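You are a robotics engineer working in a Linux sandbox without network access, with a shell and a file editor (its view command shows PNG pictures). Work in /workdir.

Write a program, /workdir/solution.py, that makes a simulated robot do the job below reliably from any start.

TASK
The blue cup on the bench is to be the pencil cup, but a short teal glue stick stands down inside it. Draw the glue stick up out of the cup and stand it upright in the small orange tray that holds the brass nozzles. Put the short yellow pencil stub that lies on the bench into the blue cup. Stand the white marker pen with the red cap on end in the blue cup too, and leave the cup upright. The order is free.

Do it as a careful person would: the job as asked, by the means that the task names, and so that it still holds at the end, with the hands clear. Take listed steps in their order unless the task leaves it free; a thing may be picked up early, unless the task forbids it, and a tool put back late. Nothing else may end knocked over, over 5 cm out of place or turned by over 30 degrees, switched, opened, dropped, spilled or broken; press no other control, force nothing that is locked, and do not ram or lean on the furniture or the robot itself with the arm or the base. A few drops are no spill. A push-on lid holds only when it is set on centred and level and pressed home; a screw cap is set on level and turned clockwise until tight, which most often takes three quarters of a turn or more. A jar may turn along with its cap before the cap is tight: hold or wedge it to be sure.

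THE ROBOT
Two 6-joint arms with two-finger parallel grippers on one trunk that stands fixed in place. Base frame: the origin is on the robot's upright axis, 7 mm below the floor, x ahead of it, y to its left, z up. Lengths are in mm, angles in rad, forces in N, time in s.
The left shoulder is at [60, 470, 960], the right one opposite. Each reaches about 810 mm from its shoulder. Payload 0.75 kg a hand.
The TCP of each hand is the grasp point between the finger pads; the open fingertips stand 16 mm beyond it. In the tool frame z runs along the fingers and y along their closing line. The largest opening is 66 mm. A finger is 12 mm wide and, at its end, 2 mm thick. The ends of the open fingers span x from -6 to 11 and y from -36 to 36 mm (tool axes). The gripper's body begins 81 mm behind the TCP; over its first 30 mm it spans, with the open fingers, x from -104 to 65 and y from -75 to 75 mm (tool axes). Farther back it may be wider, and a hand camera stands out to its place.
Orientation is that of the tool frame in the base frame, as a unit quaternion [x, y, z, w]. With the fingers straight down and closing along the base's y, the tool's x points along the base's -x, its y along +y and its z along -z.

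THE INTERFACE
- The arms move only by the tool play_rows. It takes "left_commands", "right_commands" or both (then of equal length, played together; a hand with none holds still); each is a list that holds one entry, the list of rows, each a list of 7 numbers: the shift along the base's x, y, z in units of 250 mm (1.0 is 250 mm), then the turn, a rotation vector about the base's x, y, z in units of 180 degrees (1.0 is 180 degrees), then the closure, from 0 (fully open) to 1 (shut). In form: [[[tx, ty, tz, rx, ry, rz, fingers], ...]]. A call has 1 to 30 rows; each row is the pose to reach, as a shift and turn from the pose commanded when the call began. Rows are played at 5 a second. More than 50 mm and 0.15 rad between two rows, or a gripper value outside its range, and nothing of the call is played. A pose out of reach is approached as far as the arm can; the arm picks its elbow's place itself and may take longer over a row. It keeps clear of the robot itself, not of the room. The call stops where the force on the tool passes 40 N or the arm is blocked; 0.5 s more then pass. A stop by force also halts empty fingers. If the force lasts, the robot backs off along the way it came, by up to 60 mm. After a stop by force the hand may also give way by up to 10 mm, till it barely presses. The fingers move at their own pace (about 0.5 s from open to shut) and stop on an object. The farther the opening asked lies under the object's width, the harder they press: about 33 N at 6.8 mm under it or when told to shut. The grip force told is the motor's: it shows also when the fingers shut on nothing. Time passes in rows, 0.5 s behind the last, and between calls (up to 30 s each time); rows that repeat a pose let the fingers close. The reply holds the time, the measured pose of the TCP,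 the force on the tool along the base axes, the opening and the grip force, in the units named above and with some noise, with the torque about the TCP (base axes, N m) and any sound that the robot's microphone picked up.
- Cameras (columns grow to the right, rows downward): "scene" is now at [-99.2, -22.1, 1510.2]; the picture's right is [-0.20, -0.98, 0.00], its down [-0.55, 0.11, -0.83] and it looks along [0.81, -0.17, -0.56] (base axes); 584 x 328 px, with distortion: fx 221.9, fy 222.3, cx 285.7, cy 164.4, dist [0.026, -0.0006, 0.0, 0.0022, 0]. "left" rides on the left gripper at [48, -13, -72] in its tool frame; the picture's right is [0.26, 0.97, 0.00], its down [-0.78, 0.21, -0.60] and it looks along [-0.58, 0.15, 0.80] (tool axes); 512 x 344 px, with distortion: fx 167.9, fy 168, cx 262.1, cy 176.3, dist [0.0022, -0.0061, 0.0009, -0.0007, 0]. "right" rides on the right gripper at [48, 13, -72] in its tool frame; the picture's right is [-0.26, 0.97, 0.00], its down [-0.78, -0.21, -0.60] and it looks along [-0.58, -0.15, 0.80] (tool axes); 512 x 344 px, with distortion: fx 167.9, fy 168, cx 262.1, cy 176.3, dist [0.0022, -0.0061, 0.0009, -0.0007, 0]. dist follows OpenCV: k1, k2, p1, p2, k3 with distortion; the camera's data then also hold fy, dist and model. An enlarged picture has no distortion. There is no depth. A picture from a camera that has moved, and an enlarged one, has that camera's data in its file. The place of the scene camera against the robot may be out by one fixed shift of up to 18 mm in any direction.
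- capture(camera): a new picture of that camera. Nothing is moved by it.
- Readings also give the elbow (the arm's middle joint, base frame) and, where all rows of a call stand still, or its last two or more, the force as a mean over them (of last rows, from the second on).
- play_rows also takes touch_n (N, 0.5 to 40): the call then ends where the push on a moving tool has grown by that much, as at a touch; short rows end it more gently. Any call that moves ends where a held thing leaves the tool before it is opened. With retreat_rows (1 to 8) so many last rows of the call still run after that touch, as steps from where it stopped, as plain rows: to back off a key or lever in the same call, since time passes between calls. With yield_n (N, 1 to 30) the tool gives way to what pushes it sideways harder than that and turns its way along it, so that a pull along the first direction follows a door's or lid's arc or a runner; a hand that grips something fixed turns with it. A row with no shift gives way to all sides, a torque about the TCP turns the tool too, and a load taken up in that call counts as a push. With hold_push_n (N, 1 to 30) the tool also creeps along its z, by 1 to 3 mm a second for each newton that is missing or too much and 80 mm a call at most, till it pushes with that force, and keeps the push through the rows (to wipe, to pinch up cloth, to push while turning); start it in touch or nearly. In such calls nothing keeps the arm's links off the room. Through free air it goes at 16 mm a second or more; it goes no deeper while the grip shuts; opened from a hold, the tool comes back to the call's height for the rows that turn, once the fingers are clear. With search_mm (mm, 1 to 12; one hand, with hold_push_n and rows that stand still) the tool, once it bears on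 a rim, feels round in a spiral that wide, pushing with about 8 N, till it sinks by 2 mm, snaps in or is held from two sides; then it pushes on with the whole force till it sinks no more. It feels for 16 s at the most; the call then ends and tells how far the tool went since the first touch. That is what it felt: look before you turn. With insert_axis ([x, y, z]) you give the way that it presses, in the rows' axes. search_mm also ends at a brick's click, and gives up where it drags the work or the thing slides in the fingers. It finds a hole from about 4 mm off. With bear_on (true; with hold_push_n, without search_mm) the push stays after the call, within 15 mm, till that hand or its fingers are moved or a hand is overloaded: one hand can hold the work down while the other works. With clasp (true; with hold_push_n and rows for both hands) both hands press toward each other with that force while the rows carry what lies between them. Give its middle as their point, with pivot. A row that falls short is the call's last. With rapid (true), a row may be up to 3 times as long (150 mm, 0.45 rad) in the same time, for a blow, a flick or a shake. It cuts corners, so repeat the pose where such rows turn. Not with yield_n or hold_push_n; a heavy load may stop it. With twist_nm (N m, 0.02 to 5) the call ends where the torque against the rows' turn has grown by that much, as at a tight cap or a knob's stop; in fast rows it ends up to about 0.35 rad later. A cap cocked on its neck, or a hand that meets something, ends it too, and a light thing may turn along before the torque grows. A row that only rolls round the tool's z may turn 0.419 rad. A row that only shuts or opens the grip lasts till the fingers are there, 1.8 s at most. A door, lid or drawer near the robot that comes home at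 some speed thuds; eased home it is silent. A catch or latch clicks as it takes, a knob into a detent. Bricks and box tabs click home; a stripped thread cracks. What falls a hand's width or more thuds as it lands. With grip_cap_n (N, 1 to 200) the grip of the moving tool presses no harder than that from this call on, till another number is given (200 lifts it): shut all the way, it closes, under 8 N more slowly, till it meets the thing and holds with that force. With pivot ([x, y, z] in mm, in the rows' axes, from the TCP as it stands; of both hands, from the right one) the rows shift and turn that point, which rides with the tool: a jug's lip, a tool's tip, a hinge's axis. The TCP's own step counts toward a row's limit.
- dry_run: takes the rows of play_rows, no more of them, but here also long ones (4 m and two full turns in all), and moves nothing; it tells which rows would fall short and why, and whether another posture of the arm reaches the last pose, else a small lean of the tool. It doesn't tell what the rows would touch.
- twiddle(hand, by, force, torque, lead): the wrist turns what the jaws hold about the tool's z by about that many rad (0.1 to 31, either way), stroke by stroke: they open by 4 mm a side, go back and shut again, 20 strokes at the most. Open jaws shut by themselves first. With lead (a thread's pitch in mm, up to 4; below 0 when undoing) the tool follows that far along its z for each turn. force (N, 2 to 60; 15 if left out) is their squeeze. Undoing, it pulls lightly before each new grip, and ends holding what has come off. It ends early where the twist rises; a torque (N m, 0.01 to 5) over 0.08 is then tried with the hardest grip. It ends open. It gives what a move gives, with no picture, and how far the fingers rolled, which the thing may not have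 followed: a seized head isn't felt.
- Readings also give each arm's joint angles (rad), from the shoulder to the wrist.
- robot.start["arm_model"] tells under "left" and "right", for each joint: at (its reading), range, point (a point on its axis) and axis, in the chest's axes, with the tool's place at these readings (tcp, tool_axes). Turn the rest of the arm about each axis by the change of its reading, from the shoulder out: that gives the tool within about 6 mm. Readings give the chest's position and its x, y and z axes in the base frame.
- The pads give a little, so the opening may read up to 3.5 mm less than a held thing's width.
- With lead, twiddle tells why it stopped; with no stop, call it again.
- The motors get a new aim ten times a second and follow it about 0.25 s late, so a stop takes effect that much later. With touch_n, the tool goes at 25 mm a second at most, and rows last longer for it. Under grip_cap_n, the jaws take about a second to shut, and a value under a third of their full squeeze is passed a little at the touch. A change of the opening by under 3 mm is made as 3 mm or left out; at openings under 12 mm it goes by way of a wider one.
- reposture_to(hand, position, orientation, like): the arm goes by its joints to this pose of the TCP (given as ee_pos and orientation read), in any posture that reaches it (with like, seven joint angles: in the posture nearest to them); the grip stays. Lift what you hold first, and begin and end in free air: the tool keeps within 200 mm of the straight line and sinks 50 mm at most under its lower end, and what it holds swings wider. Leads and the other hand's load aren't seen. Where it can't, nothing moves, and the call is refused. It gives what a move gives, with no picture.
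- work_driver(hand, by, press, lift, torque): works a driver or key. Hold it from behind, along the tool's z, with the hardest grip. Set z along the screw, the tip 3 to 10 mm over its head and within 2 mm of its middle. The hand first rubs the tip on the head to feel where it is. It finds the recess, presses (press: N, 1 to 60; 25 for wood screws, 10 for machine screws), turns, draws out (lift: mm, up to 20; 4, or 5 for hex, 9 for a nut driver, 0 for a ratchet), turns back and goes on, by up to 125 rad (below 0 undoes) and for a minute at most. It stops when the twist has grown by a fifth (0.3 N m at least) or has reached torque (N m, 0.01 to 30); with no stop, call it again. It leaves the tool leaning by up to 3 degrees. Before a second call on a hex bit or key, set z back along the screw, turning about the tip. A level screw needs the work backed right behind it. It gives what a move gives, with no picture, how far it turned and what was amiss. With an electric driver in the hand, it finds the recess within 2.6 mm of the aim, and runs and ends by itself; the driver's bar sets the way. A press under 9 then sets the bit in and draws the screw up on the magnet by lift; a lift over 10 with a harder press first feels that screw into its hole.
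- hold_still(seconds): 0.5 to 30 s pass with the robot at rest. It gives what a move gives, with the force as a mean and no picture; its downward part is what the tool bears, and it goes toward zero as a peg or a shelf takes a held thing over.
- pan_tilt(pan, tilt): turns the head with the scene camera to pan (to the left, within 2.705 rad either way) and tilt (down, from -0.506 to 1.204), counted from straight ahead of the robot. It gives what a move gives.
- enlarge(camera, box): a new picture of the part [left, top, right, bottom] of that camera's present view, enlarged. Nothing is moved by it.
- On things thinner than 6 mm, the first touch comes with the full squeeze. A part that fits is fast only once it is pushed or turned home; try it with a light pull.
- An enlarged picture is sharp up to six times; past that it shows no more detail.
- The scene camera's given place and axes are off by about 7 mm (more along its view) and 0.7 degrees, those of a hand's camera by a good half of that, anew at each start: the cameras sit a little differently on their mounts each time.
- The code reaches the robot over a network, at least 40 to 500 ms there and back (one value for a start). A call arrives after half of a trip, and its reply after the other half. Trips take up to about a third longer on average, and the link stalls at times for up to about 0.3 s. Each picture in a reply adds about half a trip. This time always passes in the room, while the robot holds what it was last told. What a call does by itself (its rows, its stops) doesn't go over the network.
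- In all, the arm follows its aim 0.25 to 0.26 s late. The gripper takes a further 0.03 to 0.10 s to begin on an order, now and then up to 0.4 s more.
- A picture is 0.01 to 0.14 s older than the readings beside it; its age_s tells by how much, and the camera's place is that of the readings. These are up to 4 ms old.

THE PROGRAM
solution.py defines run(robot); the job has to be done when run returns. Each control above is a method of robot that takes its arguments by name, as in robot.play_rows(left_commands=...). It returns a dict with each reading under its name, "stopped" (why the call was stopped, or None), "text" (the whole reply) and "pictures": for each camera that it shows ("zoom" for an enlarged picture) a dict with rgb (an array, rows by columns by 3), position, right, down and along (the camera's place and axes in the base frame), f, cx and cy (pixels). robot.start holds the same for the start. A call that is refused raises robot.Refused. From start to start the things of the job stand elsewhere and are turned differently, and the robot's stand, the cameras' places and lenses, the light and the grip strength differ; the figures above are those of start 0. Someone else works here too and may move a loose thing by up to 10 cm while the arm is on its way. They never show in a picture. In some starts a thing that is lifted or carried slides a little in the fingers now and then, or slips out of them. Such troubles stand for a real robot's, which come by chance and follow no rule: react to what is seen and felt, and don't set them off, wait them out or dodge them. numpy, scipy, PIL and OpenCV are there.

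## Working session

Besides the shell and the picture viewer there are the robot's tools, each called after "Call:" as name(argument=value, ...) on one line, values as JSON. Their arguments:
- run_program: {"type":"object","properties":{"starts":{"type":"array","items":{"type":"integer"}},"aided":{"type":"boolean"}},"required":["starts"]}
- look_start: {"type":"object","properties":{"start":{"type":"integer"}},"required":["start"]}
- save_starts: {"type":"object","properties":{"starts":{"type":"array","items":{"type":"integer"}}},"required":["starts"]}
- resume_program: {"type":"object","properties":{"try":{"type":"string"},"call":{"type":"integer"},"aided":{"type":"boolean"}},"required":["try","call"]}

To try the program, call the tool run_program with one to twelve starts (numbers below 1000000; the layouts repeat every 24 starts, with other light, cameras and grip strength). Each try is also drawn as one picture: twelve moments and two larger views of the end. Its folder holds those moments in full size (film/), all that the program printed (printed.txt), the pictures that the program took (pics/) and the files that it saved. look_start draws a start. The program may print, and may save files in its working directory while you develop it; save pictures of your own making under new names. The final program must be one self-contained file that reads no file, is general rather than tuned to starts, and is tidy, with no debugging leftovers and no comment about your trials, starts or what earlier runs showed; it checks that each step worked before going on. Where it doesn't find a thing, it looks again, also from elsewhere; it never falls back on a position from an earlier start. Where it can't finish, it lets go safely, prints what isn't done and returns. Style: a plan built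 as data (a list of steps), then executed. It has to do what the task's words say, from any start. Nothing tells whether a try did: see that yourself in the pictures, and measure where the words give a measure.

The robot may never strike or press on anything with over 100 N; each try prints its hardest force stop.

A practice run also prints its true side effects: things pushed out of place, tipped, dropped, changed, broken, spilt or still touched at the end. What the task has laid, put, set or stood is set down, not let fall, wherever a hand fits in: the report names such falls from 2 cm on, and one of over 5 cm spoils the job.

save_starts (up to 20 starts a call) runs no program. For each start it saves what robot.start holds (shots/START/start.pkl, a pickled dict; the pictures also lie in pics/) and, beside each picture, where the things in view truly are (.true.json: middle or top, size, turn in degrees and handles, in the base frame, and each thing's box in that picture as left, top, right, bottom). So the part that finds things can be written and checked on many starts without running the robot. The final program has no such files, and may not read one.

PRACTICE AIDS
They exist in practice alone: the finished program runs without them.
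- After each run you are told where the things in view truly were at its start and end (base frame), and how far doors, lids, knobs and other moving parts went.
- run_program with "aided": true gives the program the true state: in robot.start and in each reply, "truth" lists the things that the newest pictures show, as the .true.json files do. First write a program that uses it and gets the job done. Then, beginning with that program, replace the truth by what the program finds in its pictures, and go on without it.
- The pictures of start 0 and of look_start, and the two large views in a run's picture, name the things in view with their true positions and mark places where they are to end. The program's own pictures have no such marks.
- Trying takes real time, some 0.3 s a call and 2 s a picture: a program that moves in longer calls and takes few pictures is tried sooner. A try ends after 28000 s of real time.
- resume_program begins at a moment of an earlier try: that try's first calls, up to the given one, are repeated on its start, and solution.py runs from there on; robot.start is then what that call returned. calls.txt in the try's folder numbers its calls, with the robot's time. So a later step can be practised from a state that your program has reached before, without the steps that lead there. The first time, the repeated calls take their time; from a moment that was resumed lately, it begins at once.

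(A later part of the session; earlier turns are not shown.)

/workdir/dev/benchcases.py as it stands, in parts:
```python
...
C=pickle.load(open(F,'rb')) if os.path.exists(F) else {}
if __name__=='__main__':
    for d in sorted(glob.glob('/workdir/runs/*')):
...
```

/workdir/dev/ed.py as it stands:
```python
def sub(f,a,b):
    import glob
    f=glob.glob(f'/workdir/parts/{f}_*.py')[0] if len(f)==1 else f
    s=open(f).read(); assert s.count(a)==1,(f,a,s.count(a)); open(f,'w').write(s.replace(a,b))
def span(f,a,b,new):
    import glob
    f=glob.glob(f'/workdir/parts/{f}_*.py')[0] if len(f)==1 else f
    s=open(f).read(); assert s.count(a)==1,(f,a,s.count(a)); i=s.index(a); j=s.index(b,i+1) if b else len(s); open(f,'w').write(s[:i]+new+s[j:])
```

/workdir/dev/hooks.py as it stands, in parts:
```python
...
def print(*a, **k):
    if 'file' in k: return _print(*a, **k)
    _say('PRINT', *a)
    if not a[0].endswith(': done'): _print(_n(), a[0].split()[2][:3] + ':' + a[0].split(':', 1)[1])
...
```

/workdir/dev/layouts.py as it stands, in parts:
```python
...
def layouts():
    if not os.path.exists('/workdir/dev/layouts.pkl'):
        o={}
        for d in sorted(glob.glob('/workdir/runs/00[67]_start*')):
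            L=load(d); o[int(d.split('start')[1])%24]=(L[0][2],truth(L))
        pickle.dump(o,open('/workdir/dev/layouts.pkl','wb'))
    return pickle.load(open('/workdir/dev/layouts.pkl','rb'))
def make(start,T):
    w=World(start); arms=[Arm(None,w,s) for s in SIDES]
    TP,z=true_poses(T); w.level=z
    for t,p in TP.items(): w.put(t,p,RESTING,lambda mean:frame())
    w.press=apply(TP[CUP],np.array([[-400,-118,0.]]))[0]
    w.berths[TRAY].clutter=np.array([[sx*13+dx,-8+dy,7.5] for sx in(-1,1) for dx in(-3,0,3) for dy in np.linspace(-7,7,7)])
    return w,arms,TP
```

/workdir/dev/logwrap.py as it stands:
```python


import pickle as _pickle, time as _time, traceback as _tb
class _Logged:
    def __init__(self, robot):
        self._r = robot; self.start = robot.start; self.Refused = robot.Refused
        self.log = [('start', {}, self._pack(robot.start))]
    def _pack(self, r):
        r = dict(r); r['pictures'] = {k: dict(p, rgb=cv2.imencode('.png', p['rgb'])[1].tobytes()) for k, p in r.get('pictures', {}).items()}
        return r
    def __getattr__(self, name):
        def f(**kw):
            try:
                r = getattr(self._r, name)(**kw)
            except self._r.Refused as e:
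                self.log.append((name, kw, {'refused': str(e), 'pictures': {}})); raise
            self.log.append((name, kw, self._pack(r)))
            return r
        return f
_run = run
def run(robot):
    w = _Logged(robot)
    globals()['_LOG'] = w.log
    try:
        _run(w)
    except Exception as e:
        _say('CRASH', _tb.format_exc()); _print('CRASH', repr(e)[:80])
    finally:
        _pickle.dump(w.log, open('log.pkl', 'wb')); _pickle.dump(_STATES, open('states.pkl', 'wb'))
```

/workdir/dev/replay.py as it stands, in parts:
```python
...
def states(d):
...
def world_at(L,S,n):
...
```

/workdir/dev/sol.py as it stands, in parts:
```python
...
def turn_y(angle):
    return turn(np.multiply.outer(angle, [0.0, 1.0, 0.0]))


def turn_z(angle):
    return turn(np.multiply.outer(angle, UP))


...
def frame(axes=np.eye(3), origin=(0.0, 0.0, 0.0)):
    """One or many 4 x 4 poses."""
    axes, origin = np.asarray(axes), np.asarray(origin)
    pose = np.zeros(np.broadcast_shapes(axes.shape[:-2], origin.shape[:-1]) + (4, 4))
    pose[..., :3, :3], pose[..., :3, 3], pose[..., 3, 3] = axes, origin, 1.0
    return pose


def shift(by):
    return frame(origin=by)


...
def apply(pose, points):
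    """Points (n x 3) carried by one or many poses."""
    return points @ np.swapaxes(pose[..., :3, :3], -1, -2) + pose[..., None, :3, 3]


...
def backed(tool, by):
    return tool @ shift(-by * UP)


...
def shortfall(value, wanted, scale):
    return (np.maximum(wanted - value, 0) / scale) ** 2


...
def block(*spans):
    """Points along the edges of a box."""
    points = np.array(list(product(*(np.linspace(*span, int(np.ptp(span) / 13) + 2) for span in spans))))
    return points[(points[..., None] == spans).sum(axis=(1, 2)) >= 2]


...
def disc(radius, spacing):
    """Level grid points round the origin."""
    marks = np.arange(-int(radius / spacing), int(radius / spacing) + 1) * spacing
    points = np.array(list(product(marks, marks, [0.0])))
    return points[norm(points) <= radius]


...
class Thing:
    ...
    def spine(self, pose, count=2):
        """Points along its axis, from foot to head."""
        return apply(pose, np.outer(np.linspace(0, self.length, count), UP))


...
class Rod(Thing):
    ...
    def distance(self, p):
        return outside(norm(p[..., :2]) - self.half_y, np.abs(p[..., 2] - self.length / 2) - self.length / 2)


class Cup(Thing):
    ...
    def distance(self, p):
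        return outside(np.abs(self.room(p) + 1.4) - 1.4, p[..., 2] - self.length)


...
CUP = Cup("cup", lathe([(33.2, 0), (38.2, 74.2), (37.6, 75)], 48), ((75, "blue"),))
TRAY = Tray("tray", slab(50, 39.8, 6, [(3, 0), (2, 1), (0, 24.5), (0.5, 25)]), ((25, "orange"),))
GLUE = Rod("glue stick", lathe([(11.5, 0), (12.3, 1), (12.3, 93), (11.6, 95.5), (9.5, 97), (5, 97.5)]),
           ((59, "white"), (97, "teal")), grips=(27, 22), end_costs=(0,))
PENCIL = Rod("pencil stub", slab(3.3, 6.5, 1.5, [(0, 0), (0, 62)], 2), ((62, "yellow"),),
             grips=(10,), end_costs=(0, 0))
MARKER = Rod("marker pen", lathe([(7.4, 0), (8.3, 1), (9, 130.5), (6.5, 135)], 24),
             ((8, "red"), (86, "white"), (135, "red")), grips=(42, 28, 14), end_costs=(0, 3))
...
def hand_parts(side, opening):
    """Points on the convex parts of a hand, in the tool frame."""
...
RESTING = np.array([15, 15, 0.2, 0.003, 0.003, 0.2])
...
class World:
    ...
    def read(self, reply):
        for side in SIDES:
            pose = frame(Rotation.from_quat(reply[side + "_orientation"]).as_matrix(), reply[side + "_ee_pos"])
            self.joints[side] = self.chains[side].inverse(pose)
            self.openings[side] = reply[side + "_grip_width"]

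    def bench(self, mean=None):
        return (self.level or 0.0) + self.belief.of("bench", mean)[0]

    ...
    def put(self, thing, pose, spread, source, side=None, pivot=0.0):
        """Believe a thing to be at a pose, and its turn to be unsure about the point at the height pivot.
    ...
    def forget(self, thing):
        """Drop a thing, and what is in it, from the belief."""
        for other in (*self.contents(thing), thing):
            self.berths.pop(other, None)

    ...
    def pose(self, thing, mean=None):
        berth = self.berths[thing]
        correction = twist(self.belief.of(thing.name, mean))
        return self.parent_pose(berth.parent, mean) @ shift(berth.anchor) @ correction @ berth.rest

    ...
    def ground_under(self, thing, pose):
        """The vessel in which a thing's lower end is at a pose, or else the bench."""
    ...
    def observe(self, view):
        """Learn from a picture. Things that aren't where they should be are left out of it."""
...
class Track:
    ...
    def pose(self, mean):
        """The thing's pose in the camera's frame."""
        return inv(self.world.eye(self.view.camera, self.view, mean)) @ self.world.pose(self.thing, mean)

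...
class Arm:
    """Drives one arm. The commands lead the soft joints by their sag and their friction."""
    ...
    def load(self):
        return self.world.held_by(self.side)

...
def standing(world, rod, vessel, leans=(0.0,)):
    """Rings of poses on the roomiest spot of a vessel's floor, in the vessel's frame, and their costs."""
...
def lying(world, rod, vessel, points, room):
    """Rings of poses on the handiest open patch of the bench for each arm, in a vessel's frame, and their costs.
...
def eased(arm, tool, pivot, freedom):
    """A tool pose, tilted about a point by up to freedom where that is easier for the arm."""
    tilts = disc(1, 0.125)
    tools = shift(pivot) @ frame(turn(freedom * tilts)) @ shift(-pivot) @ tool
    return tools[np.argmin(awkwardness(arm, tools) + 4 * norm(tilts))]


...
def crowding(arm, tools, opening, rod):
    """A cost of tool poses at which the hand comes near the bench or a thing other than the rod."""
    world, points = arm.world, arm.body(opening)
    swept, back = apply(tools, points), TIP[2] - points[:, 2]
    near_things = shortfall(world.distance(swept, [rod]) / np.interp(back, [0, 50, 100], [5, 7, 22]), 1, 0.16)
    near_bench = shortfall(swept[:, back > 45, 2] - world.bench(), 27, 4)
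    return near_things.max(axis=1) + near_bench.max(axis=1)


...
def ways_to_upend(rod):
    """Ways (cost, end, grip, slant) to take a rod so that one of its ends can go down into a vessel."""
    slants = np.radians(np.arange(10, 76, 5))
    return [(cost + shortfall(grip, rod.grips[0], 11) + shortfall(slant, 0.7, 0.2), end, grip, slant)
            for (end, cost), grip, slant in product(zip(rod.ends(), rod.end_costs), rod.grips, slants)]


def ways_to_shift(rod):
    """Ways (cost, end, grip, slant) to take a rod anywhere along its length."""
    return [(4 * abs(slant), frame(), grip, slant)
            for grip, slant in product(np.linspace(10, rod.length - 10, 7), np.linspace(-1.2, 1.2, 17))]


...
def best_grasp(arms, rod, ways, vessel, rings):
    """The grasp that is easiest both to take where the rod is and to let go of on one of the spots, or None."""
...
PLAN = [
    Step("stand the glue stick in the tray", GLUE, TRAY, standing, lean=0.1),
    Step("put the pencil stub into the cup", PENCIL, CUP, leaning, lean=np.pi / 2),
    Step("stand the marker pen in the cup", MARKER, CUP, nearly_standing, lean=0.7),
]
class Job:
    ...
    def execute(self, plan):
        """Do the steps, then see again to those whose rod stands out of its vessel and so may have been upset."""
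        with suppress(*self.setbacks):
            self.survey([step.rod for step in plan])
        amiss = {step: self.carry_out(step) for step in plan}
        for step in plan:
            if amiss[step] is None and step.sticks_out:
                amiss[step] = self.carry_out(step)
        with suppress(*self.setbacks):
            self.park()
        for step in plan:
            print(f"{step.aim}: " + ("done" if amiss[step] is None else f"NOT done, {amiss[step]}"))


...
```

```bash
cd /workdir && cat parts/f_eyes.py; ls; ls dev; ls -d */029_start1022 2>/dev/null; cat build.sh
```

```text
# ----------------------------------------------------------------------------------------------------- finding

def poses_in(vessel, rod):
    """Ways in which a rod may rest in a vessel, in the vessel's frame: upright, or tipped against the wall."""
    feet, leans = disc(60, 5) + vessel.floor * UP, np.arange(0, 1.5, 0.04)
    feet = shift(feet[vessel.room(feet) > rod.half_x])
    yield feet, STANDING
    for roll, half in ((0, rod.half_x), (np.pi / 2, rod.half_y))[:2 - rod.round]:
        tips = frame(turn_y(leans) @ turn_z(roll), np.outer(np.sin(leans), half * UP))
        tipped = (feet[::2, None] @ spins(20)).reshape(-1, 1, 4, 4) @ tips
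        touching = vessel.distance(rod.spine(tipped @ shift([half, 0, 0] @ turn_z(roll)), 40)).min(axis=-1) < 0.5
        yield tipped[np.arange(len(tipped)), (touching | (leans == leans[-1])).argmax(axis=1)], LEANING


class Eyes:
    """Takes the pictures and finds the things in them."""

    def __init__(self, robot, world):
        self.robot, self.world = robot, world
        self.lenses = {camera: Lens(picture) for camera, picture in robot.start["pictures"].items()}

    def wide(self, camera):
        picture = self.robot.capture(camera=camera)["pictures"][camera]
        self.lenses[camera] = Lens(picture)
        return self.world.view(camera, picture)

    def close(self, camera, points):
        """A picture that is enlarged round some points."""
        lens = self.lenses[camera]
        shares = np.clip(lens.project(apply(inv(self.world.eye(camera, lens)), points)) / lens.size, 0, 1)
        width = min(np.ptp(shares, axis=0).max() + (0.1 if camera == "scene" else 0.3), 0.95)
        corner = np.clip((shares.min(axis=0) + shares.max(axis=0) - width) / 2, 0, 1 - width)
        box = (np.array([corner, corner + width]) * lens.size).astype(int).ravel().tolist()
        return self.world.view(camera, self.robot.enlarge(camera=camera, box=box)["pictures"]["zoom"])

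    def close_on(self, camera, *things):
        points = [apply(self.world.pose(thing), thing.hull) for thing in things]
        if camera in SIDES:
            points.append(apply(self.world.tool(camera), TIP[None]))
        return self.close(camera, np.concatenate(points))

    def support(self, view, thing, pose, reach=0.0):
        """How much of a thing's outline a picture bears out near a pose, and the slide in pixels for that."""
        line = self.world.outline(view, thing, pose, 40)
        if len(line) < 5:
            return 0.0, np.zeros(2)
        slide, score = view.best_slide(thing, line, reach * np.median(line.scales))
        return (score - 0.15) * len(line) / 40, slide

    def on_bench(self, view, thing, levels):
        """The best (score, pose) for each patch of the thing's colour, best first."""
        eye = self.world.eye(view.camera, view)
        (start, _), (end, colour) = ((0, None), *thing.bands)[-2:]
        mask = (view.maps[colour] > 0.6) & (view.robot == 0)
        _, _, stats, centres = cv2.connectedComponentsWithStats(mask.astype(np.uint8))

        def resting(pixel, level, posture):
            middle = apply(posture, (start + end) / 2 * UP[None])[0]
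            ray = eye[:3, :3] @ view.ray(pixel)
            depth = (level + middle[2] - eye[2, 3]) / min(ray[2], -1e-3)
            return shift(eye[:3, 3] + depth * ray - middle) @ posture, depth

        found = []
        for area, centre in zip(stats[1:, cv2.CC_STAT_AREA], centres[1:]):
            trials = []
            for level, posture in product(levels, thing.postures()) if area > 5 else ():
                pose, depth = resting(centre, level, posture)
                size = area * (depth / view.focal[0]) ** 2 / (2 * thing.half_y * max(end - start, 2 * thing.half_x))
                if 0.12 < size < 3 and self.world.within_reach(pose[:3, 3]):
                    score, slide = self.support(view, thing, pose, reach=16)
                    trials.append((score, resting(centre + slide, level, posture)[0]))
            found += sorted(trials, key=lambda trial: -trial[0])[:1]
        return sorted(found, key=lambda trial: -trial[0])

    def best_of(self, views, thing, poses):
        """The pose that the pictures bear out best. In a close call it is the more central one."""
        middles = thing.spine(poses, 3)[:, 1]
        scores = [sum(self.support(view, thing, pose)[0] for view in views) for pose in poses]
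        return poses[np.argmax(scores - 0.002 * norm(middles - middles.mean(axis=0)))]

    def adopt(self, views, thing, pose, spread=RESTING, source=None, side=None, pivot=None):
        """Believe a thing to be near a pose if one of the pictures bears that out well and none speaks against it."""
        world, before = self.world, self.world.snapshot()
        source = source or partial(world.eye, views[0].camera, views[0])
        world.forget(thing)
        world.put(thing, pose, spread, source, side, thing.length / 2 if pivot is None else pivot)
        proven = refuted = False
        for view in views:
            fit = world.fit(view, [thing])
            refuted |= fit.refutes(thing) or fit.strain > 25
            if fit.confirms(thing):
                proven |= world.berths[thing].parent == "bench" or fit.matched[thing] > 0.72
                world.accept(fit)
        if refuted or not proven:
            world.restore(before)
        return proven and not refuted

    def gauge_mount(self, side, shots):
        """Find how a hand's camera sits on its mount from the dark fingertips in some (picture, opening) pairs."""
        to_camera, scores = inv(self.world.mounts[side]), 0
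        slides = np.array(list(product(*[np.arange(-7, 7.1, 0.5)] * 2, np.arange(-16, 16.1, 1))))
        for (picture, opening), sign in product(shots, (-1, 1)):
            view = View(side, picture)
            shade = np.sqrt(cv2.GaussianBlur(view.rgb.mean(axis=2, dtype=np.float32), (0, 0), 0.7))
            line = view.outline(to_camera, Thing("finger", finger_wedge(sign, opening), ((16, "black"),)), 120)
            line = line.only(line.points[:, 2] > -12)
            pixels = view.project(apply(to_camera, line.points)[:, None] - slides)
            inner, outer = (sample(shade, pixels + way * line.normals[:, None]) for way in (-1, 1))
            scores = scores + np.sqrt(np.maximum(outer - inner, 0)).mean(axis=0)
        self.world.belief.mean[self.world.belief.slots[side, "mount"][:3]] = slides[np.argmax(scores)]

    def spot_press(self):
        """The widest green patch on the bench is the foot of the press."""
        world, view = self.world, self.wide("scene")
        eye = world.eye("scene", view)
        known = view.cover([apply(inv(eye) @ world.pose(thing), thing.hull) for thing in world.berths], 2)
        widths = cv2.distanceTransform(((view.maps["green"] > 0.5) & (known == 0)).astype(np.uint8), cv2.DIST_L2, 5)
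        if widths.max() > 4:
            ray = eye[:3, :3] @ view.ray(np.median(np.argwhere(widths > 0.85 * widths.max()), axis=0)[::-1])
            world.press = eye[:3, 3] + ray * (world.bench() + 10 - eye[2, 3]) / ray[2]

    def clearings(self, around):
        """Points on the bench round a place, and how far the bare wood reaches round each."""
        view, cells, points = self.wide("scene"), around + disc(420, 5), around + disc(300, 15)
        pixels = view.project(apply(inv(self.world.eye("scene", view)), cells))
        bare = view.open_at(pixels) & (sample(view.maps["wood"], pixels[:, None])[:, 0] > 0.5)
        return points, KDTree(cells[~bare]).query(points)[0]

    def gauge_bench(self):
        """Find the cup with the head's camera; its size in the picture tells the height of the bench."""
        world = self.world
        levels = world.chains["left"].shoulder[2] + np.arange(-330, 90, 30)
        for _, rough in self.on_bench(self.wide("scene"), CUP, levels)[:4]:
            view = self.close("scene", apply(rough, CUP.hull))
            for score, pose in self.on_bench(view, CUP, np.arange(levels[0], levels[-1], 10))[:1]:
                world.level = pose[2, 3]
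                if score > 0.35 and self.adopt([view], CUP, pose):
                    return True
                world.level = None
        return False

    def seek_on_bench(self, camera, thing):
        world, levels = self.world, [self.world.bench()]
        known = [world.pose(other)[:3, 3] for other, berth in world.berths.items() if berth.parent == "bench"]
        for around in known[:1] * (camera == "scene") + [None]:
            survey = self.wide(camera) if around is None else self.close(camera, around + disc(330, 110))
            for score, rough in self.on_bench(survey, thing, levels)[:3]:
                if score > 0.25:
                    view = self.close(camera, apply(rough, thing.hull))
                    if any(score > 0.5 and self.adopt([view], thing, pose)
                           for score, pose in self.on_bench(view, thing, levels)[:1]):
                        return True
        return False

    def seek_in(self, views, rod, vessel):
        place = partial(self.world.pose, vessel)
        return any(self.adopt(views, rod, self.best_of(views, rod, place() @ poses), spread, place)
                   for poses, spread in poses_in(vessel, rod))

    def seek_in_vessels(self, camera, rod):
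        for vessel in VESSELS:
            if vessel in self.world.berths:
                view = self.close(camera, apply(self.world.pose(vessel), lathe([(50, 0), (50, rod.length)], 8)))
                if self.world.observe(view).confirms(vessel) and self.seek_in([view], rod, vessel):
                    return True
        return False

    def seek(self, camera, thing):
        """Look for a thing where it should be, then on the bench and in the vessels."""
        world, searches = self.world, [self.seek_on_bench] + [self.seek_in_vessels] * (thing not in VESSELS)
        if world.level is None:
            return self.gauge_bench() and self.seek(camera, thing)
        if thing in world.berths:
            view = self.close_on(camera, thing)
            if world.observe(view).confirms(thing):
                if thing is TRAY:
                    self.note_nozzles(view)
                return True
            if world.vessel_of(thing):
                searches.reverse()
        world.forget(thing)
        return any(search(camera, thing) for search in searches)

    def seek_in_hand(self, views, rod, side):
        """Find a held rod that has slid or turned between the fingers."""
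        tool = self.world.tool(side)
        slips = [twist(np.array([x, 0, z, 0, angle, 0])) for x, z, angle in
                 product(np.arange(-15, 16, 5), np.arange(-15, 16, 5), np.arange(-0.7, 0.71, 0.1))]
        pose = self.best_of(views, rod, tool @ slips @ inv(tool) @ self.world.pose(rod))
        return self.adopt(views, rod, pose, GRIPPED, partial(self.world.tool, side), side, (inv(pose) @ tool)[2, 3])

    def note_nozzles(self, view):
        """Mark where brass shows on the tray's floor."""
        world, cells = self.world, disc(60, 1.5) + (TRAY.floor + 5) * UP
        cells = cells[TRAY.room(cells) > 3]
        points = apply(world.pose(TRAY), cells)
        eye = world.eye(view.camera, view)
        rays = unit(cells - apply(inv(world.pose(TRAY)), eye[None, :3, 3]))
        seen = world.in_sight(view, points) & (TRAY.room(cells - 5 * rays / rays[:, 2:]) > 3)
        if seen.sum() > 400:
            brass = sample(view.maps["brass"], view.project(apply(inv(eye), points[seen]))[:, None])[:, 0]
            world.berths[TRAY].add_clutter(cells[seen][brass > np.median(brass) + 0.33])

    def watch(self, side, *things, arrived=False):
        """Look with the head and with a hand. Trouble if one of the things is not where it was.

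        What the head can't vouch for after a journey may have been shifted meanwhile.
        """
        world, views = self.world, [self.close_on("scene", *things)]
        overview = world.observe(views[0])
        if arrived:
            target = world.vessel_of(things[0]) or things[0]
            if not overview.confirms(target):
                world.belief.loosen(target.name, RESTING)
        views.insert(0, self.wide(side) if arrived else self.close_on(side, *things))
        fit = world.observe(views[0])
        for thing in things:
            if fit.confirms(thing) or not fit.refutes(thing) and (overview.confirms(thing) or not (
                    arrived or fit.shows(thing) or overview.refutes(thing))):
                continue
            vessel = world.vessel_of(thing)
            if not (thing is world.held_by(side) and self.seek_in_hand(views, thing, side)
                    or vessel and fit.confirms(vessel) and self.seek_in(views, thing, vessel)):
                raise Trouble(f"the {thing.name} is not where it was")
        if TRAY in things:
            self.note_nozzles(views[0])
        return views
build.sh
dev
parts
pics
runs
sheet.py
shots
solution.py
start0
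tab.py
band.py
band2.py
benchcases.pkl
benchcases.py
benchtest.py
cal1.pkl
cal1.py
cal2.py
cal3.pkl
cal3.py
calib_run.py
capcost.py
collect.py
colours.py
d.sh
draw.py
ed.py
ends.py
findtest.py
fing.py
fing2.py
first.pkl
gluecases.py
gluetest.py
grips.py
head.py
hooks.py
kin.py
layouts.pkl
layouts.py
logwrap.py
moves.py
movetest.py
neartest.py
notes.py
ov.py
plantest.py
pp.py
rel.py
replay.py
scen_drop.py
scen_grips.py
scen_relay.py
scen_repeat.py
score.py
shape_run.py
slips.py
smoke.py
sol.py
tr.py
tru.py
util.py
vis0.py
woodtest.py
runs/029_start1022
#!/bin/bash
# ./build.sh -> final solution.py ; ./build.sh dev [dev/scen_x.py] -> with logging and overlays (and a test scenario)
cd /workdir
if [ "$1" = dev ]; then cat parts/[a-z]_*.py dev/draw.py dev/hooks.py $2 dev/logwrap.py > solution.py; else cat parts/[a-z]_*.py > solution.py; fi
cat parts/[a-z]_*.py dev/draw.py > dev/sol.py
python3 -c "import ast;ast.parse(open('solution.py').read())" && wc -l solution.py
```

```bash
cd /workdir && ls runs/029_start1022 && cat runs/029_start1022/printed.txt && wc -l runs/029_start1022/calls.txt && ls runs/029_start1022/pics | wc -l && cat dev/pp.py dev/replay.py | head -120; ls runs/029_start1022/pics | sed -n '150,260p' | grep png | tr '\n' ' '
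```

```text
calls.txt
film
film.png
pics
printed.txt
solution.py
stand the marker pen in the cup: the marker pen slipped out of the fingers
stand the marker pen in the cup: the marker pen slipped out of the fingers
stand the marker pen in the cup: the marker pen slipped out of the fingers
stand the marker pen in the cup: the cup is not where it was
stand the marker pen in the cup: the cup is not where it was
stand the marker pen in the cup: the cup is nowhere to be seen
stand the glue stick in the tray: done
put the pencil stub into the cup: done
stand the marker pen in the cup: NOT done, the cup is nowhere to be seen
311 runs/029_start1022/calls.txt
264
import sys,glob,cv2,numpy as np
d=sorted(glob.glob(f'/workdir/runs/*{sys.argv[1]}'))[-1]; tiles=[]
for n in sys.argv[2:]:
    f=glob.glob(f'{d}/pics/{int(n):03d}_*.png')[0]; im=cv2.resize(cv2.imread(f),(360,220),interpolation=cv2.INTER_AREA)
    cv2.putText(im,f.split('/')[-1][:-4],(3,14),0,.5,(0,255,255),1); tiles.append(im)
while len(tiles)%4: tiles.append(0*tiles[0])
cv2.imwrite('/tmp/a.png',np.vstack([np.hstack(tiles[i:i+4]) for i in range(0,len(tiles),4)]))
"""states(run) -> {call: state}; world_at(state) -> World of the current dev/sol.py"""
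import sys, os, glob, pickle, copy, types, io, contextlib
sys.path.insert(0,'/workdir/dev')
from util import *
def rundir(s): return sorted(glob.glob(f'/workdir/runs/*{s}'))[-1]
class Done(BaseException): pass
class Replay:
    class Refused(Exception): pass
    def __init__(s,L): s.L=L; s.i=0; s.start=L[0][2]
    def __getattr__(s,name):
        def f(**kw):
            s.i+=1
            if s.i>=len(s.L) or s.L[s.i][0]!=name: raise Done()
            if 'refused' in s.L[s.i][2]: raise s.Refused(s.L[s.i][2]['refused'])
            return s.L[s.i][2]
        return f
def pack(w):
    return copy.deepcopy(dict(joints=w.joints,openings=w.openings,joints_at_look=w.joints_at_look,level=w.level,belief=vars(w.belief),berths={t.name:dict(vars(b),parent=getattr(b.parent,'name',b.parent)) for t,b in w.berths.items()},press=w.press))
def states(d):
    if os.path.exists(d+'/states.pkl'): return pickle.load(open(d+'/states.pkl','rb'))
    src=open(d+'/solution.py').read(); src=src[:src.index('def overlay(')]
    m=types.ModuleType('old'); sys.modules['old']=m; exec(src,m.__dict__)
    R=Replay(load(d)); S={}; old=m.World.view
    def view(w,*a): S[R.i]=pack(w); return old(w,*a)
    m.World.view=view
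    try:
        with contextlib.redirect_stdout(io.StringIO()): m.run(R)
    except Done: pass
    pickle.dump(S,open(d+'/states.pkl','wb')); return S
def world_at(L,S,n):
    import sol
    w=sol.World(L[0][2]); s=copy.deepcopy(S[n])
    for k in ('joints','openings','joints_at_look','level','press'): setattr(w,k,s[k])
    vars(w.belief).update(s['belief'])
    T={t.name:t for t in (sol.CUP,sol.TRAY,sol.GLUE,sol.PENCIL,sol.MARKER)}
    w.berths={T[k]:sol.Berth(**dict(b,parent=T.get(b['parent'],b['parent']))) for k,b in s['berths'].items()}
    return w,w.view(L[n][1]['camera'],list(L[n][2]['pictures'].values())[0])
210_zoom.png 211_zoom.png 216_zoom.png 217_right.png 219_zoom.png 220_zoom.png 222_zoom.png 223_zoom.png 245_zoom.png 246_zoom.png 247_zoom.png 251_zoom.png 252_left.png 255_zoom.png 256_zoom.png 258_zoom.png 259_zoom.png 276_zoom.png 277_left.png 281_zoom.png 284_zoom.png 285_left.png 288_zoom.png 292_zoom.png 293_left.png 295_zoom.png 296_zoom.png 299_zoom.png 300_zoom.png 316_zoom.png 317_zoom.png 319_zoom.png 320_scene.png 321_zoom.png 324_left.png 325_left.png 326_zoom.png 329_zoom.png 330_zoom.png 331_scene.png 332_zoom.png 336_scene.png 337_zoom.png 338_zoom.png 339_scene.png 340_zoom.png 342_scene.png 343_zoom.png 344_zoom.png 345_scene.png 346_zoom.png 348_scene.png 349_zoom.png 350_zoom.png 351_scene.png 352_zoom.png 
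```

```bash
cd /workdir && cat dev/hooks.py dev/logwrap.py dev/capcost.py dev/neartest.py; sed -n 1,60p dev/movetest.py
```

```text
import os as _os, time as _t
exec_t0 = _t.process_time()
_dbg = open('dbg.txt', 'w'); _os.makedirs('ov', exist_ok=True)
np.set_printoptions(precision=1, suppress=True, linewidth=200)
def _n(): return len(globals().get('_LOG', [])) - 1
def _say(*a): print(f'[{_n()}]', *a, file=_dbg, flush=True)
_print = print
def print(*a, **k):
    if 'file' in k: return _print(*a, **k)
    _say('PRINT', *a)
    if not a[0].endswith(': done'): _print(_n(), a[0].split()[2][:3] + ':' + a[0].split(':', 1)[1])
def _ft(f): return f'strain {f.strain:.0f} ' + ' '.join(f'{t.name[:3]} {f.shown[t]:.2f}/{f.matched[t]:.2f}' for t in f.shown)
def _save(w, v, text):
    cv2.imwrite(f'ov/{_n():03d}_{v.camera}.jpg', overlay(w, v, 2, f'{_n()} ' + text)[..., ::-1], [cv2.IMWRITE_JPEG_QUALITY, 85])
def _wrap(cls, name, after):
    old = getattr(cls, name)
    def f(self, *a, **k):
        r = old(self, *a, **k); after(self, r, *a, **k); return r
    setattr(cls, name, f)
def _obs(w, f, v, *a, **k): _say('obs', v.camera, _ft(f), f'bench {w.bench():.1f}'); _save(w, v, _ft(f))
_wrap(World, 'observe', _obs)
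_STATES = {}
_view = World.view
def _view2(w, *a):
    _STATES[_n()] = deepcopy(dict(joints=w.joints,openings=w.openings,joints_at_look=w.joints_at_look,level=w.level,belief=vars(w.belief),berths={t.name:dict(vars(b),parent=getattr(b.parent,'name',b.parent)) for t,b in w.berths.items()},press=w.press))
    return _view(w, *a)
World.view = _view2
def _fit(w, f, *a, **k): w._last = f
_wrap(World, 'fit', _fit)
def _adopt(e, ok, v, t, pose, *a, **k):
    _say('adopt', t.name, ok, _ft(e.world._last), (e.world.pose(t) if ok else pose)[:3, 3], f'tilt {np.degrees(tilt_of(e.world.pose(t) if ok else pose)):.0f}'); _save(e.world, v[0], f'adopt {t.name} {ok}')
_wrap(Eyes, 'adopt', _adopt)
_wrap(Arm, 'grip', lambda a, r, o: _say('grip', a.side, round(o, 1), '->', a.opening))
_wrap(Arm, 'resume', lambda a, r: _say('STOP', _LOG[-1][2]['stopped'][:90]))
_wrap(Arm, 'line', lambda a, r, *p, **k: _say(' line', a.side, a.tool[:3, 3], 'miss', a.tool[:3, 3] - p[-1][:3, 3]))
_wrap(Arm, 'travel', lambda a, r, q: _say(' travel', a.side, a.tool[:3, 3], np.round(q, 2).tolist()))
_wrap(Eyes, 'spot_press', lambda e, r: _say('press', e.world.press))
_wrap(Eyes, 'gauge_mount', lambda e, r, s, _: _say('mount', s, e.world.belief.of((s, 'mount'))[:3]))
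_bg = best_grasp
def best_grasp(*a, **k):
    g = _bg(*a, **k); _say('GRASP', a[1].name, *((g.arm.side, round(g.cost, 1), round(g.opening, 1), 'slant', round(np.degrees(np.arcsin(-g.hold[2, 2])))) if g else ('NONE',))); return g


import pickle as _pickle, time as _time, traceback as _tb
class _Logged:
    def __init__(self, robot):
        self._r = robot; self.start = robot.start; self.Refused = robot.Refused
        self.log = [('start', {}, self._pack(robot.start))]
    def _pack(self, r):
        r = dict(r); r['pictures'] = {k: dict(p, rgb=cv2.imencode('.png', p['rgb'])[1].tobytes()) for k, p in r.get('pictures', {}).items()}
        return r
    def __getattr__(self, name):
        def f(**kw):
            try:
                r = getattr(self._r, name)(**kw)
            except self._r.Refused as e:
                self.log.append((name, kw, {'refused': str(e), 'pictures': {}})); raise
            self.log.append((name, kw, self._pack(r)))
            return r
        return f
_run = run
def run(robot):
    w = _Logged(robot)
    globals()['_LOG'] = w.log
    try:
        _run(w)
    except Exception as e:
        _say('CRASH', _tb.format_exc()); _print('CRASH', repr(e)[:80])
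    finally:
        _pickle.dump(w.log, open('log.pkl', 'wb')); _pickle.dump(_STATES, open('states.pkl', 'wb'))
import sys,re; sys.path.insert(0,'/workdir/dev')
from replay import *
import sol
from sol import *
out={}
for d in sorted(glob.glob('/workdir/runs/02[34]_*')):
    g=open(d+'/dbg.txt').read(); n=int(re.search(r'\[(\d+)\] GRASP marker',g).group(1))
    L=load(d); S=states(d); w,v=world_at(L,S,max(k for k in S if k<=n)); w.observe(v)
    if MARKER not in w.berths: continue
    class R: start=L[0][2]
    arms=[Arm(R,w,s) for s in SIDES]; r=[]
    for kind in (0,1):
        gr=best_grasp(arms,MARKER,[x for x in ways_to_upend(MARKER) if (x[1][2,2]<0)==kind],CUP,nearly_standing(w,MARKER,CUP))
        r.append(f'{gr.cost:.0f}' if gr else '-')
    out[int(d.split('start')[1])%24]='/'.join(r)
print(*[f'{k}:{out[k]}' for k in sorted(out)])
from layouts import *
from replay import *
rng=np.random.default_rng(int(sys.argv[1])); ims=[]
for r in sys.argv[2:]:
    d=rundir(r); L=load(d); S=states(d)
    n=[k for k in S if L[k][0]=='capture' and L[k][1]['camera']=='scene' and S[k]['level']][0]
    m=[k for k in S if len(S[k]['berths'])==5][0]
    for rod,vessel,fn in((GLUE,TRAY,standing),(PENCIL,CUP,leaning),(MARKER,CUP,PLAN[2].spots)):
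        w,v=world_at(L,S,m)
        class R: start=L[0][2]; capture=lambda camera:L[n][2]
        e=Eyes(R,w); arms=[Arm(None,w,s) for s in SIDES]
        if rod is not GLUE: w.put(GLUE,w.pose(TRAY)@standing(w,GLUE,TRAY)[0][1][0],RESTING,lambda mean:frame())
        if rod is MARKER: w.forget(PENCIL)
        cl=e.clearings(w.pose(vessel)[:3,3]); out=f'{r[-2:]} {rod.name[:3]}'; k=0; tmax=0
        while k<14:
            a=rng.uniform(0,7); p=shift(np.r_[w.pose(CUP)[:2,3]+rng.uniform(45,130)*np.array([np.cos(a),np.sin(a)]),w.bench()])@frame(turn_z(rng.uniform(0,7)))@frame(turn_y(np.pi/2),[-rod.length/2,0,rod.half_x])
            sp=rod.spine(p,14)
            if w.distance(sp,[rod]).min()<rod.half_y or w.ground_under(rod,p)!='bench': continue
            k+=1; w.put(rod,p,RESTING,lambda mean:frame()); t0=time.time()
            g=best_grasp(arms,rod,ways_to_upend(rod),vessel,fn(w,rod,vessel))
            if g: out+=f' {g.cost:3.0f}'
            else:
                rings=lying(w,rod,vessel,*cl); g=best_grasp(arms,rod,ways_to_shift(rod),vessel,rings)
                if not g: out+=f' XX(gap {w.distance(sp,[rod]).min()-rod.half_y:.0f} d {min(norm(sp-c.shoulder).min() for c in w.chains.values()):.0f})'
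                else:
                    spot=best_release(g.arm,rod,g.hold,vessel,rings)[1]; w.put(rod,w.pose(vessel)@spot,RESTING,lambda mean:frame())
                    g2=best_grasp(arms,rod,ways_to_upend(rod),vessel,fn(w,rod,vessel)); out+=f' ({g.cost:.0f}>{g2 and round(g2.cost)})'
            tmax=max(tmax,time.time()-t0)
        print(out,f'| t {tmax:.0f}',[round(c) for c,_ in lying(w,rod,vessel,*cl)],flush=True)
from layouts import *
rng=np.random.default_rng(0); tot=bad=0
for k,(start,T) in sorted(layouts().items()):
    if str(k) not in sys.argv[1:]: continue
    out=f'{k:2d}'
    for rod,fn in((PENCIL,leaning),(MARKER,PLAN[2].spots)):
        w,arms,TP=make(start,T); w.forget(GLUE)
        if rod is MARKER: w.forget(PENCIL)
        out+=' |'
        for a in np.arange(8)*np.pi/4:
            for s in SIDES: w.belief.mean[w.belief.slots[s,'joints']]=0.7*np.array(JOINT_ERROR)*rng.normal(size=6)
            p=shift(85*np.array([np.cos(a),np.sin(a),0]))@TP[rod]
            if w.distance(rod.spine(p,14),[rod]).min()<rod.half_y+15: out+='   .'; continue
            w.put(rod,p,RESTING,lambda mean:frame()); tot+=1
            g=best_grasp(arms,rod,ways_to_upend(rod),CUP,fn(w,rod,CUP))
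            if g and g.cost<35: out+=f' {g.cost:3.0f}'; continue
            pts=w.pose(CUP)[:3,3]+disc(200,20); h=best_grasp(arms,rod,ways_to_shift(rod),CUP,lying(w,rod,CUP,pts,np.full(len(pts),200.)))
            out+=f' ({g and round(g.cost)}/{h and round(h.cost)}{"s%.1f"%abs(h.hold[2,1]) if h and abs(h.hold[2,1])>.05 else ""})'.replace('None','X'); bad+=not(g or h)
    print(out,flush=True)
print(bad,tot)
```

```bash
cd /workdir && python3 - <<'E'
import cv2,glob,numpy as np
d='runs/029_start1022/pics'
t=[]
for n in (246,251,255,256,258,259):
    f=glob.glob(f'{d}/{n:03d}_*.png')[0]; im=cv2.resize(cv2.imread(f),(560,330),interpolation=cv2.INTER_AREA)
    cv2.putText(im,f.split('/')[-1][:-4],(3,14),0,.5,(0,255,255),1); t.append(im)
cv2.imwrite('/tmp/a.png',np.vstack([np.hstack(t[i:i+2]) for i in (0,2,4)]))
E
sed -n '215,250p' runs/029_start1022/calls.txt | cut -c1-200
```

```text
215 373.2 s capture
216 376.0 s play_rows
217 376.5 s enlarge
218 377.1 s enlarge
219 379.5 s play_rows
220 380.0 s enlarge
221 380.8 s enlarge
222 382.8 s play_rows
223 384.5 s play_rows
224 386.1 s play_rows
225 387.6 s play_rows
226 389.1 s play_rows
227 390.7 s play_rows
228 393.0 s play_rows
229 394.6 s play_rows
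230 396.1 s play_rows
231 398.2 s play_rows
232 399.7 s play_rows
233 401.6 s play_rows
234 403.8 s play_rows
235 408.8 s play_rows
236 411.1 s play_rows
237 411.5 s enlarge
238 413.1 s capture
239 418.6 s play_rows
240 420.1 s play_rows
241 420.5 s enlarge
242 426.1 s play_rows
243 427.9 s play_rows
244 428.3 s enlarge
245 429.6 s capture
246 435.1 s play_rows
247 436.8 s play_rows
248 437.2 s enlarge
249 442.7 s play_rows
250 445.1 s play_rows
```

View /tmp/a.png

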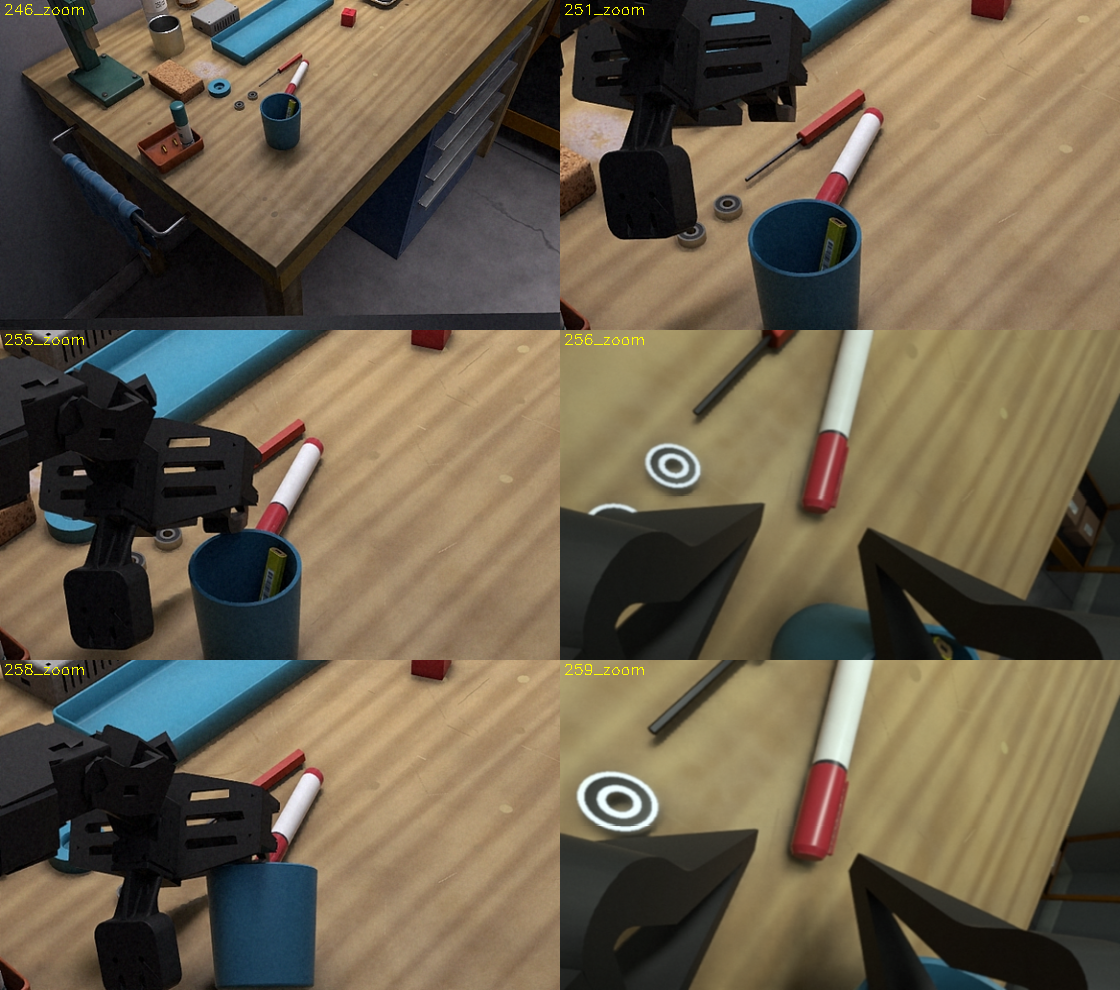

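```bash
cd /workdir && cat dev/layouts.py && grep -n "def shortfall" -A4 parts/a_geometry.py && cat > dev/cleartest.py <<'E'
"""Least true clearance of the chosen grasps for rods lying near the cup."""
from layouts import *
import sol
def dense(side,opening):
    def blk(*spans):
        p=np.array(list(product(*(np.linspace(*s,int(np.ptp(s)/4)+2) for s in spans)))); return p[(p[...,None]==spans).sum(axis=(1,2))>=1]
    old=sol.block; sol.block=blk
    try: return np.concatenate(sol.hand_parts(side,opening))
    finally: sol.block=old
def clearance(w,g,rod):
    pts=dense(g.arm.side,g.opening); pts=pts[pts[:,2]<-30]; out=[]
    for back in (60,25,0):
        t=backed(w.pose(rod)@g.hold,back); t=eased(g.arm,t,t[:3,3],max(back-5,0)/150)
        out.append(w.distance(apply(t,pts),[rod]).min())
    return min(out)
if __name__=='__main__':
  rng=np.random.default_rng(0); N=int(sys.argv[1]); res=[]
  for k,(start,T) in sorted(layouts().items()):
    if str(k) not in sys.argv[2:]: continue
    out=f'{k:2d}'; rng=np.random.default_rng(k)
    for rod,fn in((MARKER,PLAN[2].spots),):
        w,arms,TP=make(start,T); w.put(GLUE,w.pose(TRAY)@standing(w,GLUE,TRAY)[0][1][0],RESTING,lambda mean:frame()); w.forget(PENCIL); n=0
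        while n<N:
            a=rng.uniform(0,7); p=shift(np.r_[w.pose(CUP)[:2,3]+rng.uniform(50,170)*np.array([np.cos(a),np.sin(a)]),w.bench()])@frame(turn_z(rng.uniform(0,7)))@frame(turn_y(np.pi/2),[-rod.length/2,0,rod.half_x])
            sp=rod.spine(p,14)
            if w.distance(sp,[rod]).min()<rod.half_y or w.ground_under(rod,p)!='bench': continue
            n+=1; w.put(rod,p,RESTING,lambda mean:frame()); t0=time.time()
            g=best_grasp(arms,rod,ways_to_upend(rod),CUP,fn(w,rod,CUP)); kind=''
            if not g:
                pts=w.pose(CUP)[:3,3]+disc(200,20); g=best_grasp(arms,rod,ways_to_shift(rod),CUP,lying(w,rod,CUP,pts,np.full(len(pts),200.))); kind='r'
            out+=f' {kind}{g.cost:.0f}/{clearance(w,g,rod):.0f}' if g else ' XX'; res.append((kind,clearance(w,g,rod) if g else None,time.time()-t0))
    print(out,flush=True)
  print('n',len(res),'none',sum(c is None for _,c,_ in res),'relay',sum(k=='r' and c is not None for k,c,_ in res),'<5mm',sum(c is not None and c<5 for _,c,_ in res),'<9mm',sum(c is not None and c<9 for _,c,_ in res),'tmax %.1f'%max(t for *_,t in res))
E
./build.sh && cd dev && (python3 cleartest.py 16 14 3 7 > /tmp/c1.txt & python3 cleartest.py 16 0 5 16 > /tmp/c2.txt; wait; cat /tmp/c1.txt /tmp/c2.txt)
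```

```text
import sys,glob,time,os; sys.path.insert(0,'/workdir/dev')
from util import *
from tru import *
np.set_printoptions(precision=2,suppress=True,linewidth=200)
def layouts():
    if not os.path.exists('/workdir/dev/layouts.pkl'):
        o={}
        for d in sorted(glob.glob('/workdir/runs/00[67]_start*')):
            L=load(d); o[int(d.split('start')[1])%24]=(L[0][2],truth(L))
        pickle.dump(o,open('/workdir/dev/layouts.pkl','wb'))
    return pickle.load(open('/workdir/dev/layouts.pkl','rb'))
def make(start,T):
    w=World(start); arms=[Arm(None,w,s) for s in SIDES]
    TP,z=true_poses(T); w.level=z
    for t,p in TP.items(): w.put(t,p,RESTING,lambda mean:frame())
    w.press=apply(TP[CUP],np.array([[-400,-118,0.]]))[0]
    w.berths[TRAY].clutter=np.array([[sx*13+dx,-8+dy,7.5] for sx in(-1,1) for dx in(-3,0,3) for dy in np.linspace(-7,7,7)])
    return w,arms,TP
96:def shortfall(value, wanted, scale):
97-    return (np.maximum(wanted - value, 0) / scale) ** 2
98-
99-
100-def tilt_of(pose):
1687 solution.py
 3 23/7 1/28 5/11 5/17 15/16 4/12 24/9 28/5 15/7 20/7 14/21 1/44 5/86 39/7 24/10 9/7
 7 3/111 4/25 24/21 1/27 1/21 2/80 5/151 8/18 27/10 66/-1 9/8 2/107 6/8 1/109 2/17 1/83
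14 28/38 16/21 1/22 4/124 1/40 1/41 49/-1 r51/6 16/20 4/53 8/15 4/38 7/8 10/26 4/99 1/32
n 48 none 0 relay 1 <5mm 2 <9mm 13 tmax 1.6
 0 4/43 64/12 3/110 34/12 4/19 4/46 11/27 6/71 18/32 4/71 13/80 4/146 3/93 1/27 9/8 9/41
 5 8/22 7/77 4/120 31/5 5/35 4/23 4/143 XX 3/18 6/16 5/20 15/7 10/30 1/26 XX 31/6
16 4/88 20/12 2/50 8/21 26/13 4/57 1/87 4/33 3/81 25/17 16/7 22/23 5/64 1/115 58/9 20/14
n 48 none 2 relay 0 <5mm 0 <9mm 5 tmax 1.1
```

```bash
cd /workdir && (cd dev && python3 gluetest.py 2>&1 | tail -4 | cut -c1-300 > /tmp/glue_before.txt) ; python3 - <<'E'
import sys; sys.path.insert(0,'dev')
from ed import *
sub('b','''    """Points along the edges of a box."""''','''    """Points on the faces of a box."""''')
sub('b','''    return points[(points[..., None] == spans).sum(axis=(1, 2)) >= 2]''','''    return points[(points[..., None] == spans).any(axis=(1, 2))]''')
sub('g','''    """A cost of tool poses at which the hand comes near the bench or a thing other than the rod."""
''','''    """A cost of tool poses at which the hand nears the bench or a thing other than the rod. A touch rules one out."""
''')
sub('g','''    near_things = shortfall(world.distance(swept, [rod]) / np.interp(back, [0, 50, 100], [5, 7, 22]), 1, 0.16)
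    near_bench = shortfall(swept[:, back > 45, 2] - world.bench(), 27, 4)
    return near_things.max(axis=1) + near_bench.max(axis=1)
''','''    room = (world.distance(swept, [rod]) / np.interp(back, [0, 50, 100], [5, 7, 22])).min(axis=1)
    height = swept[:, back > 45, 2].min(axis=1) - world.bench()
    return shortfall(room, 1, 0.16) + shortfall(room, 0.35, 0.02) + shortfall(height, 27, 4)
''')
sub('h','''        for step in plan:
            print(f"{step.aim}: " + ("done" if amiss[step] is None else f"NOT done, {amiss[step]}"))
''','''        for step in plan:
            if step.vessel not in self.world.berths:
                amiss[step] = f"the {step.vessel.name} isn't seen standing"
            print(f"{step.aim}: " + ("done" if amiss[step] is None else f"NOT done, {amiss[step]}"))
''')
E
./build.sh && cd dev && (python3 cleartest.py 16 14 3 7 > /tmp/c1.txt & python3 cleartest.py 16 0 5 16 > /tmp/c2.txt; wait; cat /tmp/c1.txt /tmp/c2.txt); python3 capcost.py; cat /tmp/glue_before.txt; python3 gluetest.py 2>&1 | tail -4 | cut -c1-300
```

```text
1689 solution.py
 3 23/7 1/28 5/11 5/17 15/16 4/12 24/9 29/7 15/7 20/7 14/21 1/44 5/86 39/7 25/10 9/7
 7 3/111 4/25 24/21 1/27 1/21 2/80 5/151 8/18 27/10 r54/10 9/8 2/107 6/8 1/109 2/17 1/83
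14 28/38 16/21 1/22 4/124 1/40 1/41 62/6 r63/13 16/20 4/53 8/15 4/38 7/8 10/26 4/99 1/32
n 48 none 0 relay 2 <5mm 0 <9mm 11 tmax 2.7
 0 4/43 67/12 3/110 34/12 4/19 4/46 11/27 6/71 18/32 4/71 13/80 4/146 3/93 1/27 9/8 9/41
 5 8/22 7/77 4/120 31/5 5/35 4/23 4/143 XX 3/18 6/16 5/20 15/7 10/30 1/26 XX 31/6
16 4/88 20/12 2/50 8/21 30/13 4/57 1/87 4/33 3/81 25/17 16/7 22/23 5/64 1/115 58/9 20/14
n 48 none 2 relay 0 <5mm 0 <9mm 5 tmax 1.5
0:-/5 1:19/17 2:1/20 3:2/- 4:1/- 5:-/26 6:7/6 7:17/4 8:-/5 9:5/- 10:-/4 11:-/5 12:1/- 13:-/10 14:9/26 15:3/4 16:31/4 17:12/16 18:1/13 19:-/5 20:1/4 21:-/7 22:3/7 23:1/17
  File "/workdir/dev/gluetest.py", line 20, in <module>
    pickle.dump(o,open('dev/first.pkl','wb'))
                  ~~~~^^^^^^^^^^^^^^^^^^^^^^
FileNotFoundError: [Errno 2] No such file or directory: 'dev/first.pkl'
  File "/workdir/dev/gluetest.py", line 20, in <module>
    pickle.dump(o,open('dev/first.pkl','wb'))
                  ~~~~^^^^^^^^^^^^^^^^^^^^^^
FileNotFoundError: [Errno 2] No such file or directory: 'dev/first.pkl'
```

```bash
cd /workdir && cat > dev/costcmp.py <<'E'
"""Grasp costs of the recorded states: the previous build against the present one."""
import sys,re,types; sys.path.insert(0,'/workdir/dev')
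import replay
from replay import *
import sol as new
old=types.ModuleType('v1'); sys.modules['v1']=old; exec(open('/tmp/final_v1.py').read(),old.__dict__)
rows={}
for d in sorted(glob.glob('/workdir/runs/%s_*'%sys.argv[1])):
    g=open(d+'/dbg.txt').read(); L=load(d); S=states(d)
    for i,name in enumerate(('glue','pencil')):
        n=int(re.search(r'\[(\d+)\] GRASP '+name,g).group(1)); r=[]
        for m in (old,new):
            sys.modules['sol']=m; w,v=world_at(L,S,max(k for k in S if k<=n)); w.observe(v); st=m.PLAN[i]
            if st.rod not in w.berths: r.append('?'); continue
            class R: start=L[0][2]
            gr=m.best_grasp([m.Arm(R,w,s) for s in m.SIDES],st.rod,m.ways_to_upend(st.rod),st.vessel,st.spots(w,st.rod,st.vessel))
            r.append(f'{gr.cost:.0f}' if gr else '-')
        rows.setdefault(name,[]).append(r[0] if r[0]==r[1] else '>'.join(r))
for k,v in rows.items(): print(k,*v)
E
(python3 dev/costcmp.py '02[3]' > /tmp/c1.txt 2>&1 & python3 dev/costcmp.py '02[46]' > /tmp/c2.txt 2>&1; wait; cat /tmp/c1.txt /tmp/c2.txt); cd dev;  (python3 cleartest.py 40 1 2 4 6 8 9 10 > /tmp/c1.txt & python3 cleartest.py 40 11 12 13 15 17 18 19 > /tmp/c2.txt; wait; tail -qn1 /tmp/c1.txt /tmp/c2.txt; grep -ohE ' r?[0-9]+/-?[0-4]\b' /tmp/c1.txt /tmp/c2.txt | tr -d '\n')
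```

```text
glue 1 0 0 0 0 0 0 1 0 0 1 0
pencil 13 2 1 7 8 3 1 13 1 2 1 6
glue 1 1 0 0 1 0 0 1 0 1 0 1 0 1 1 0 0 2 1 1 1 0 1 1
pencil 4 2 1 1 6 13 5 1 1 1 4 3 3 11 6 1 16 1 1 4 15 1 4 4
n 280 none 10 relay 6 <5mm 3 <9mm 31 tmax 4.0
n 280 none 14 relay 3 <5mm 3 <9mm 30 tmax 3.1
 35/4 34/4 27/4 54/3
```

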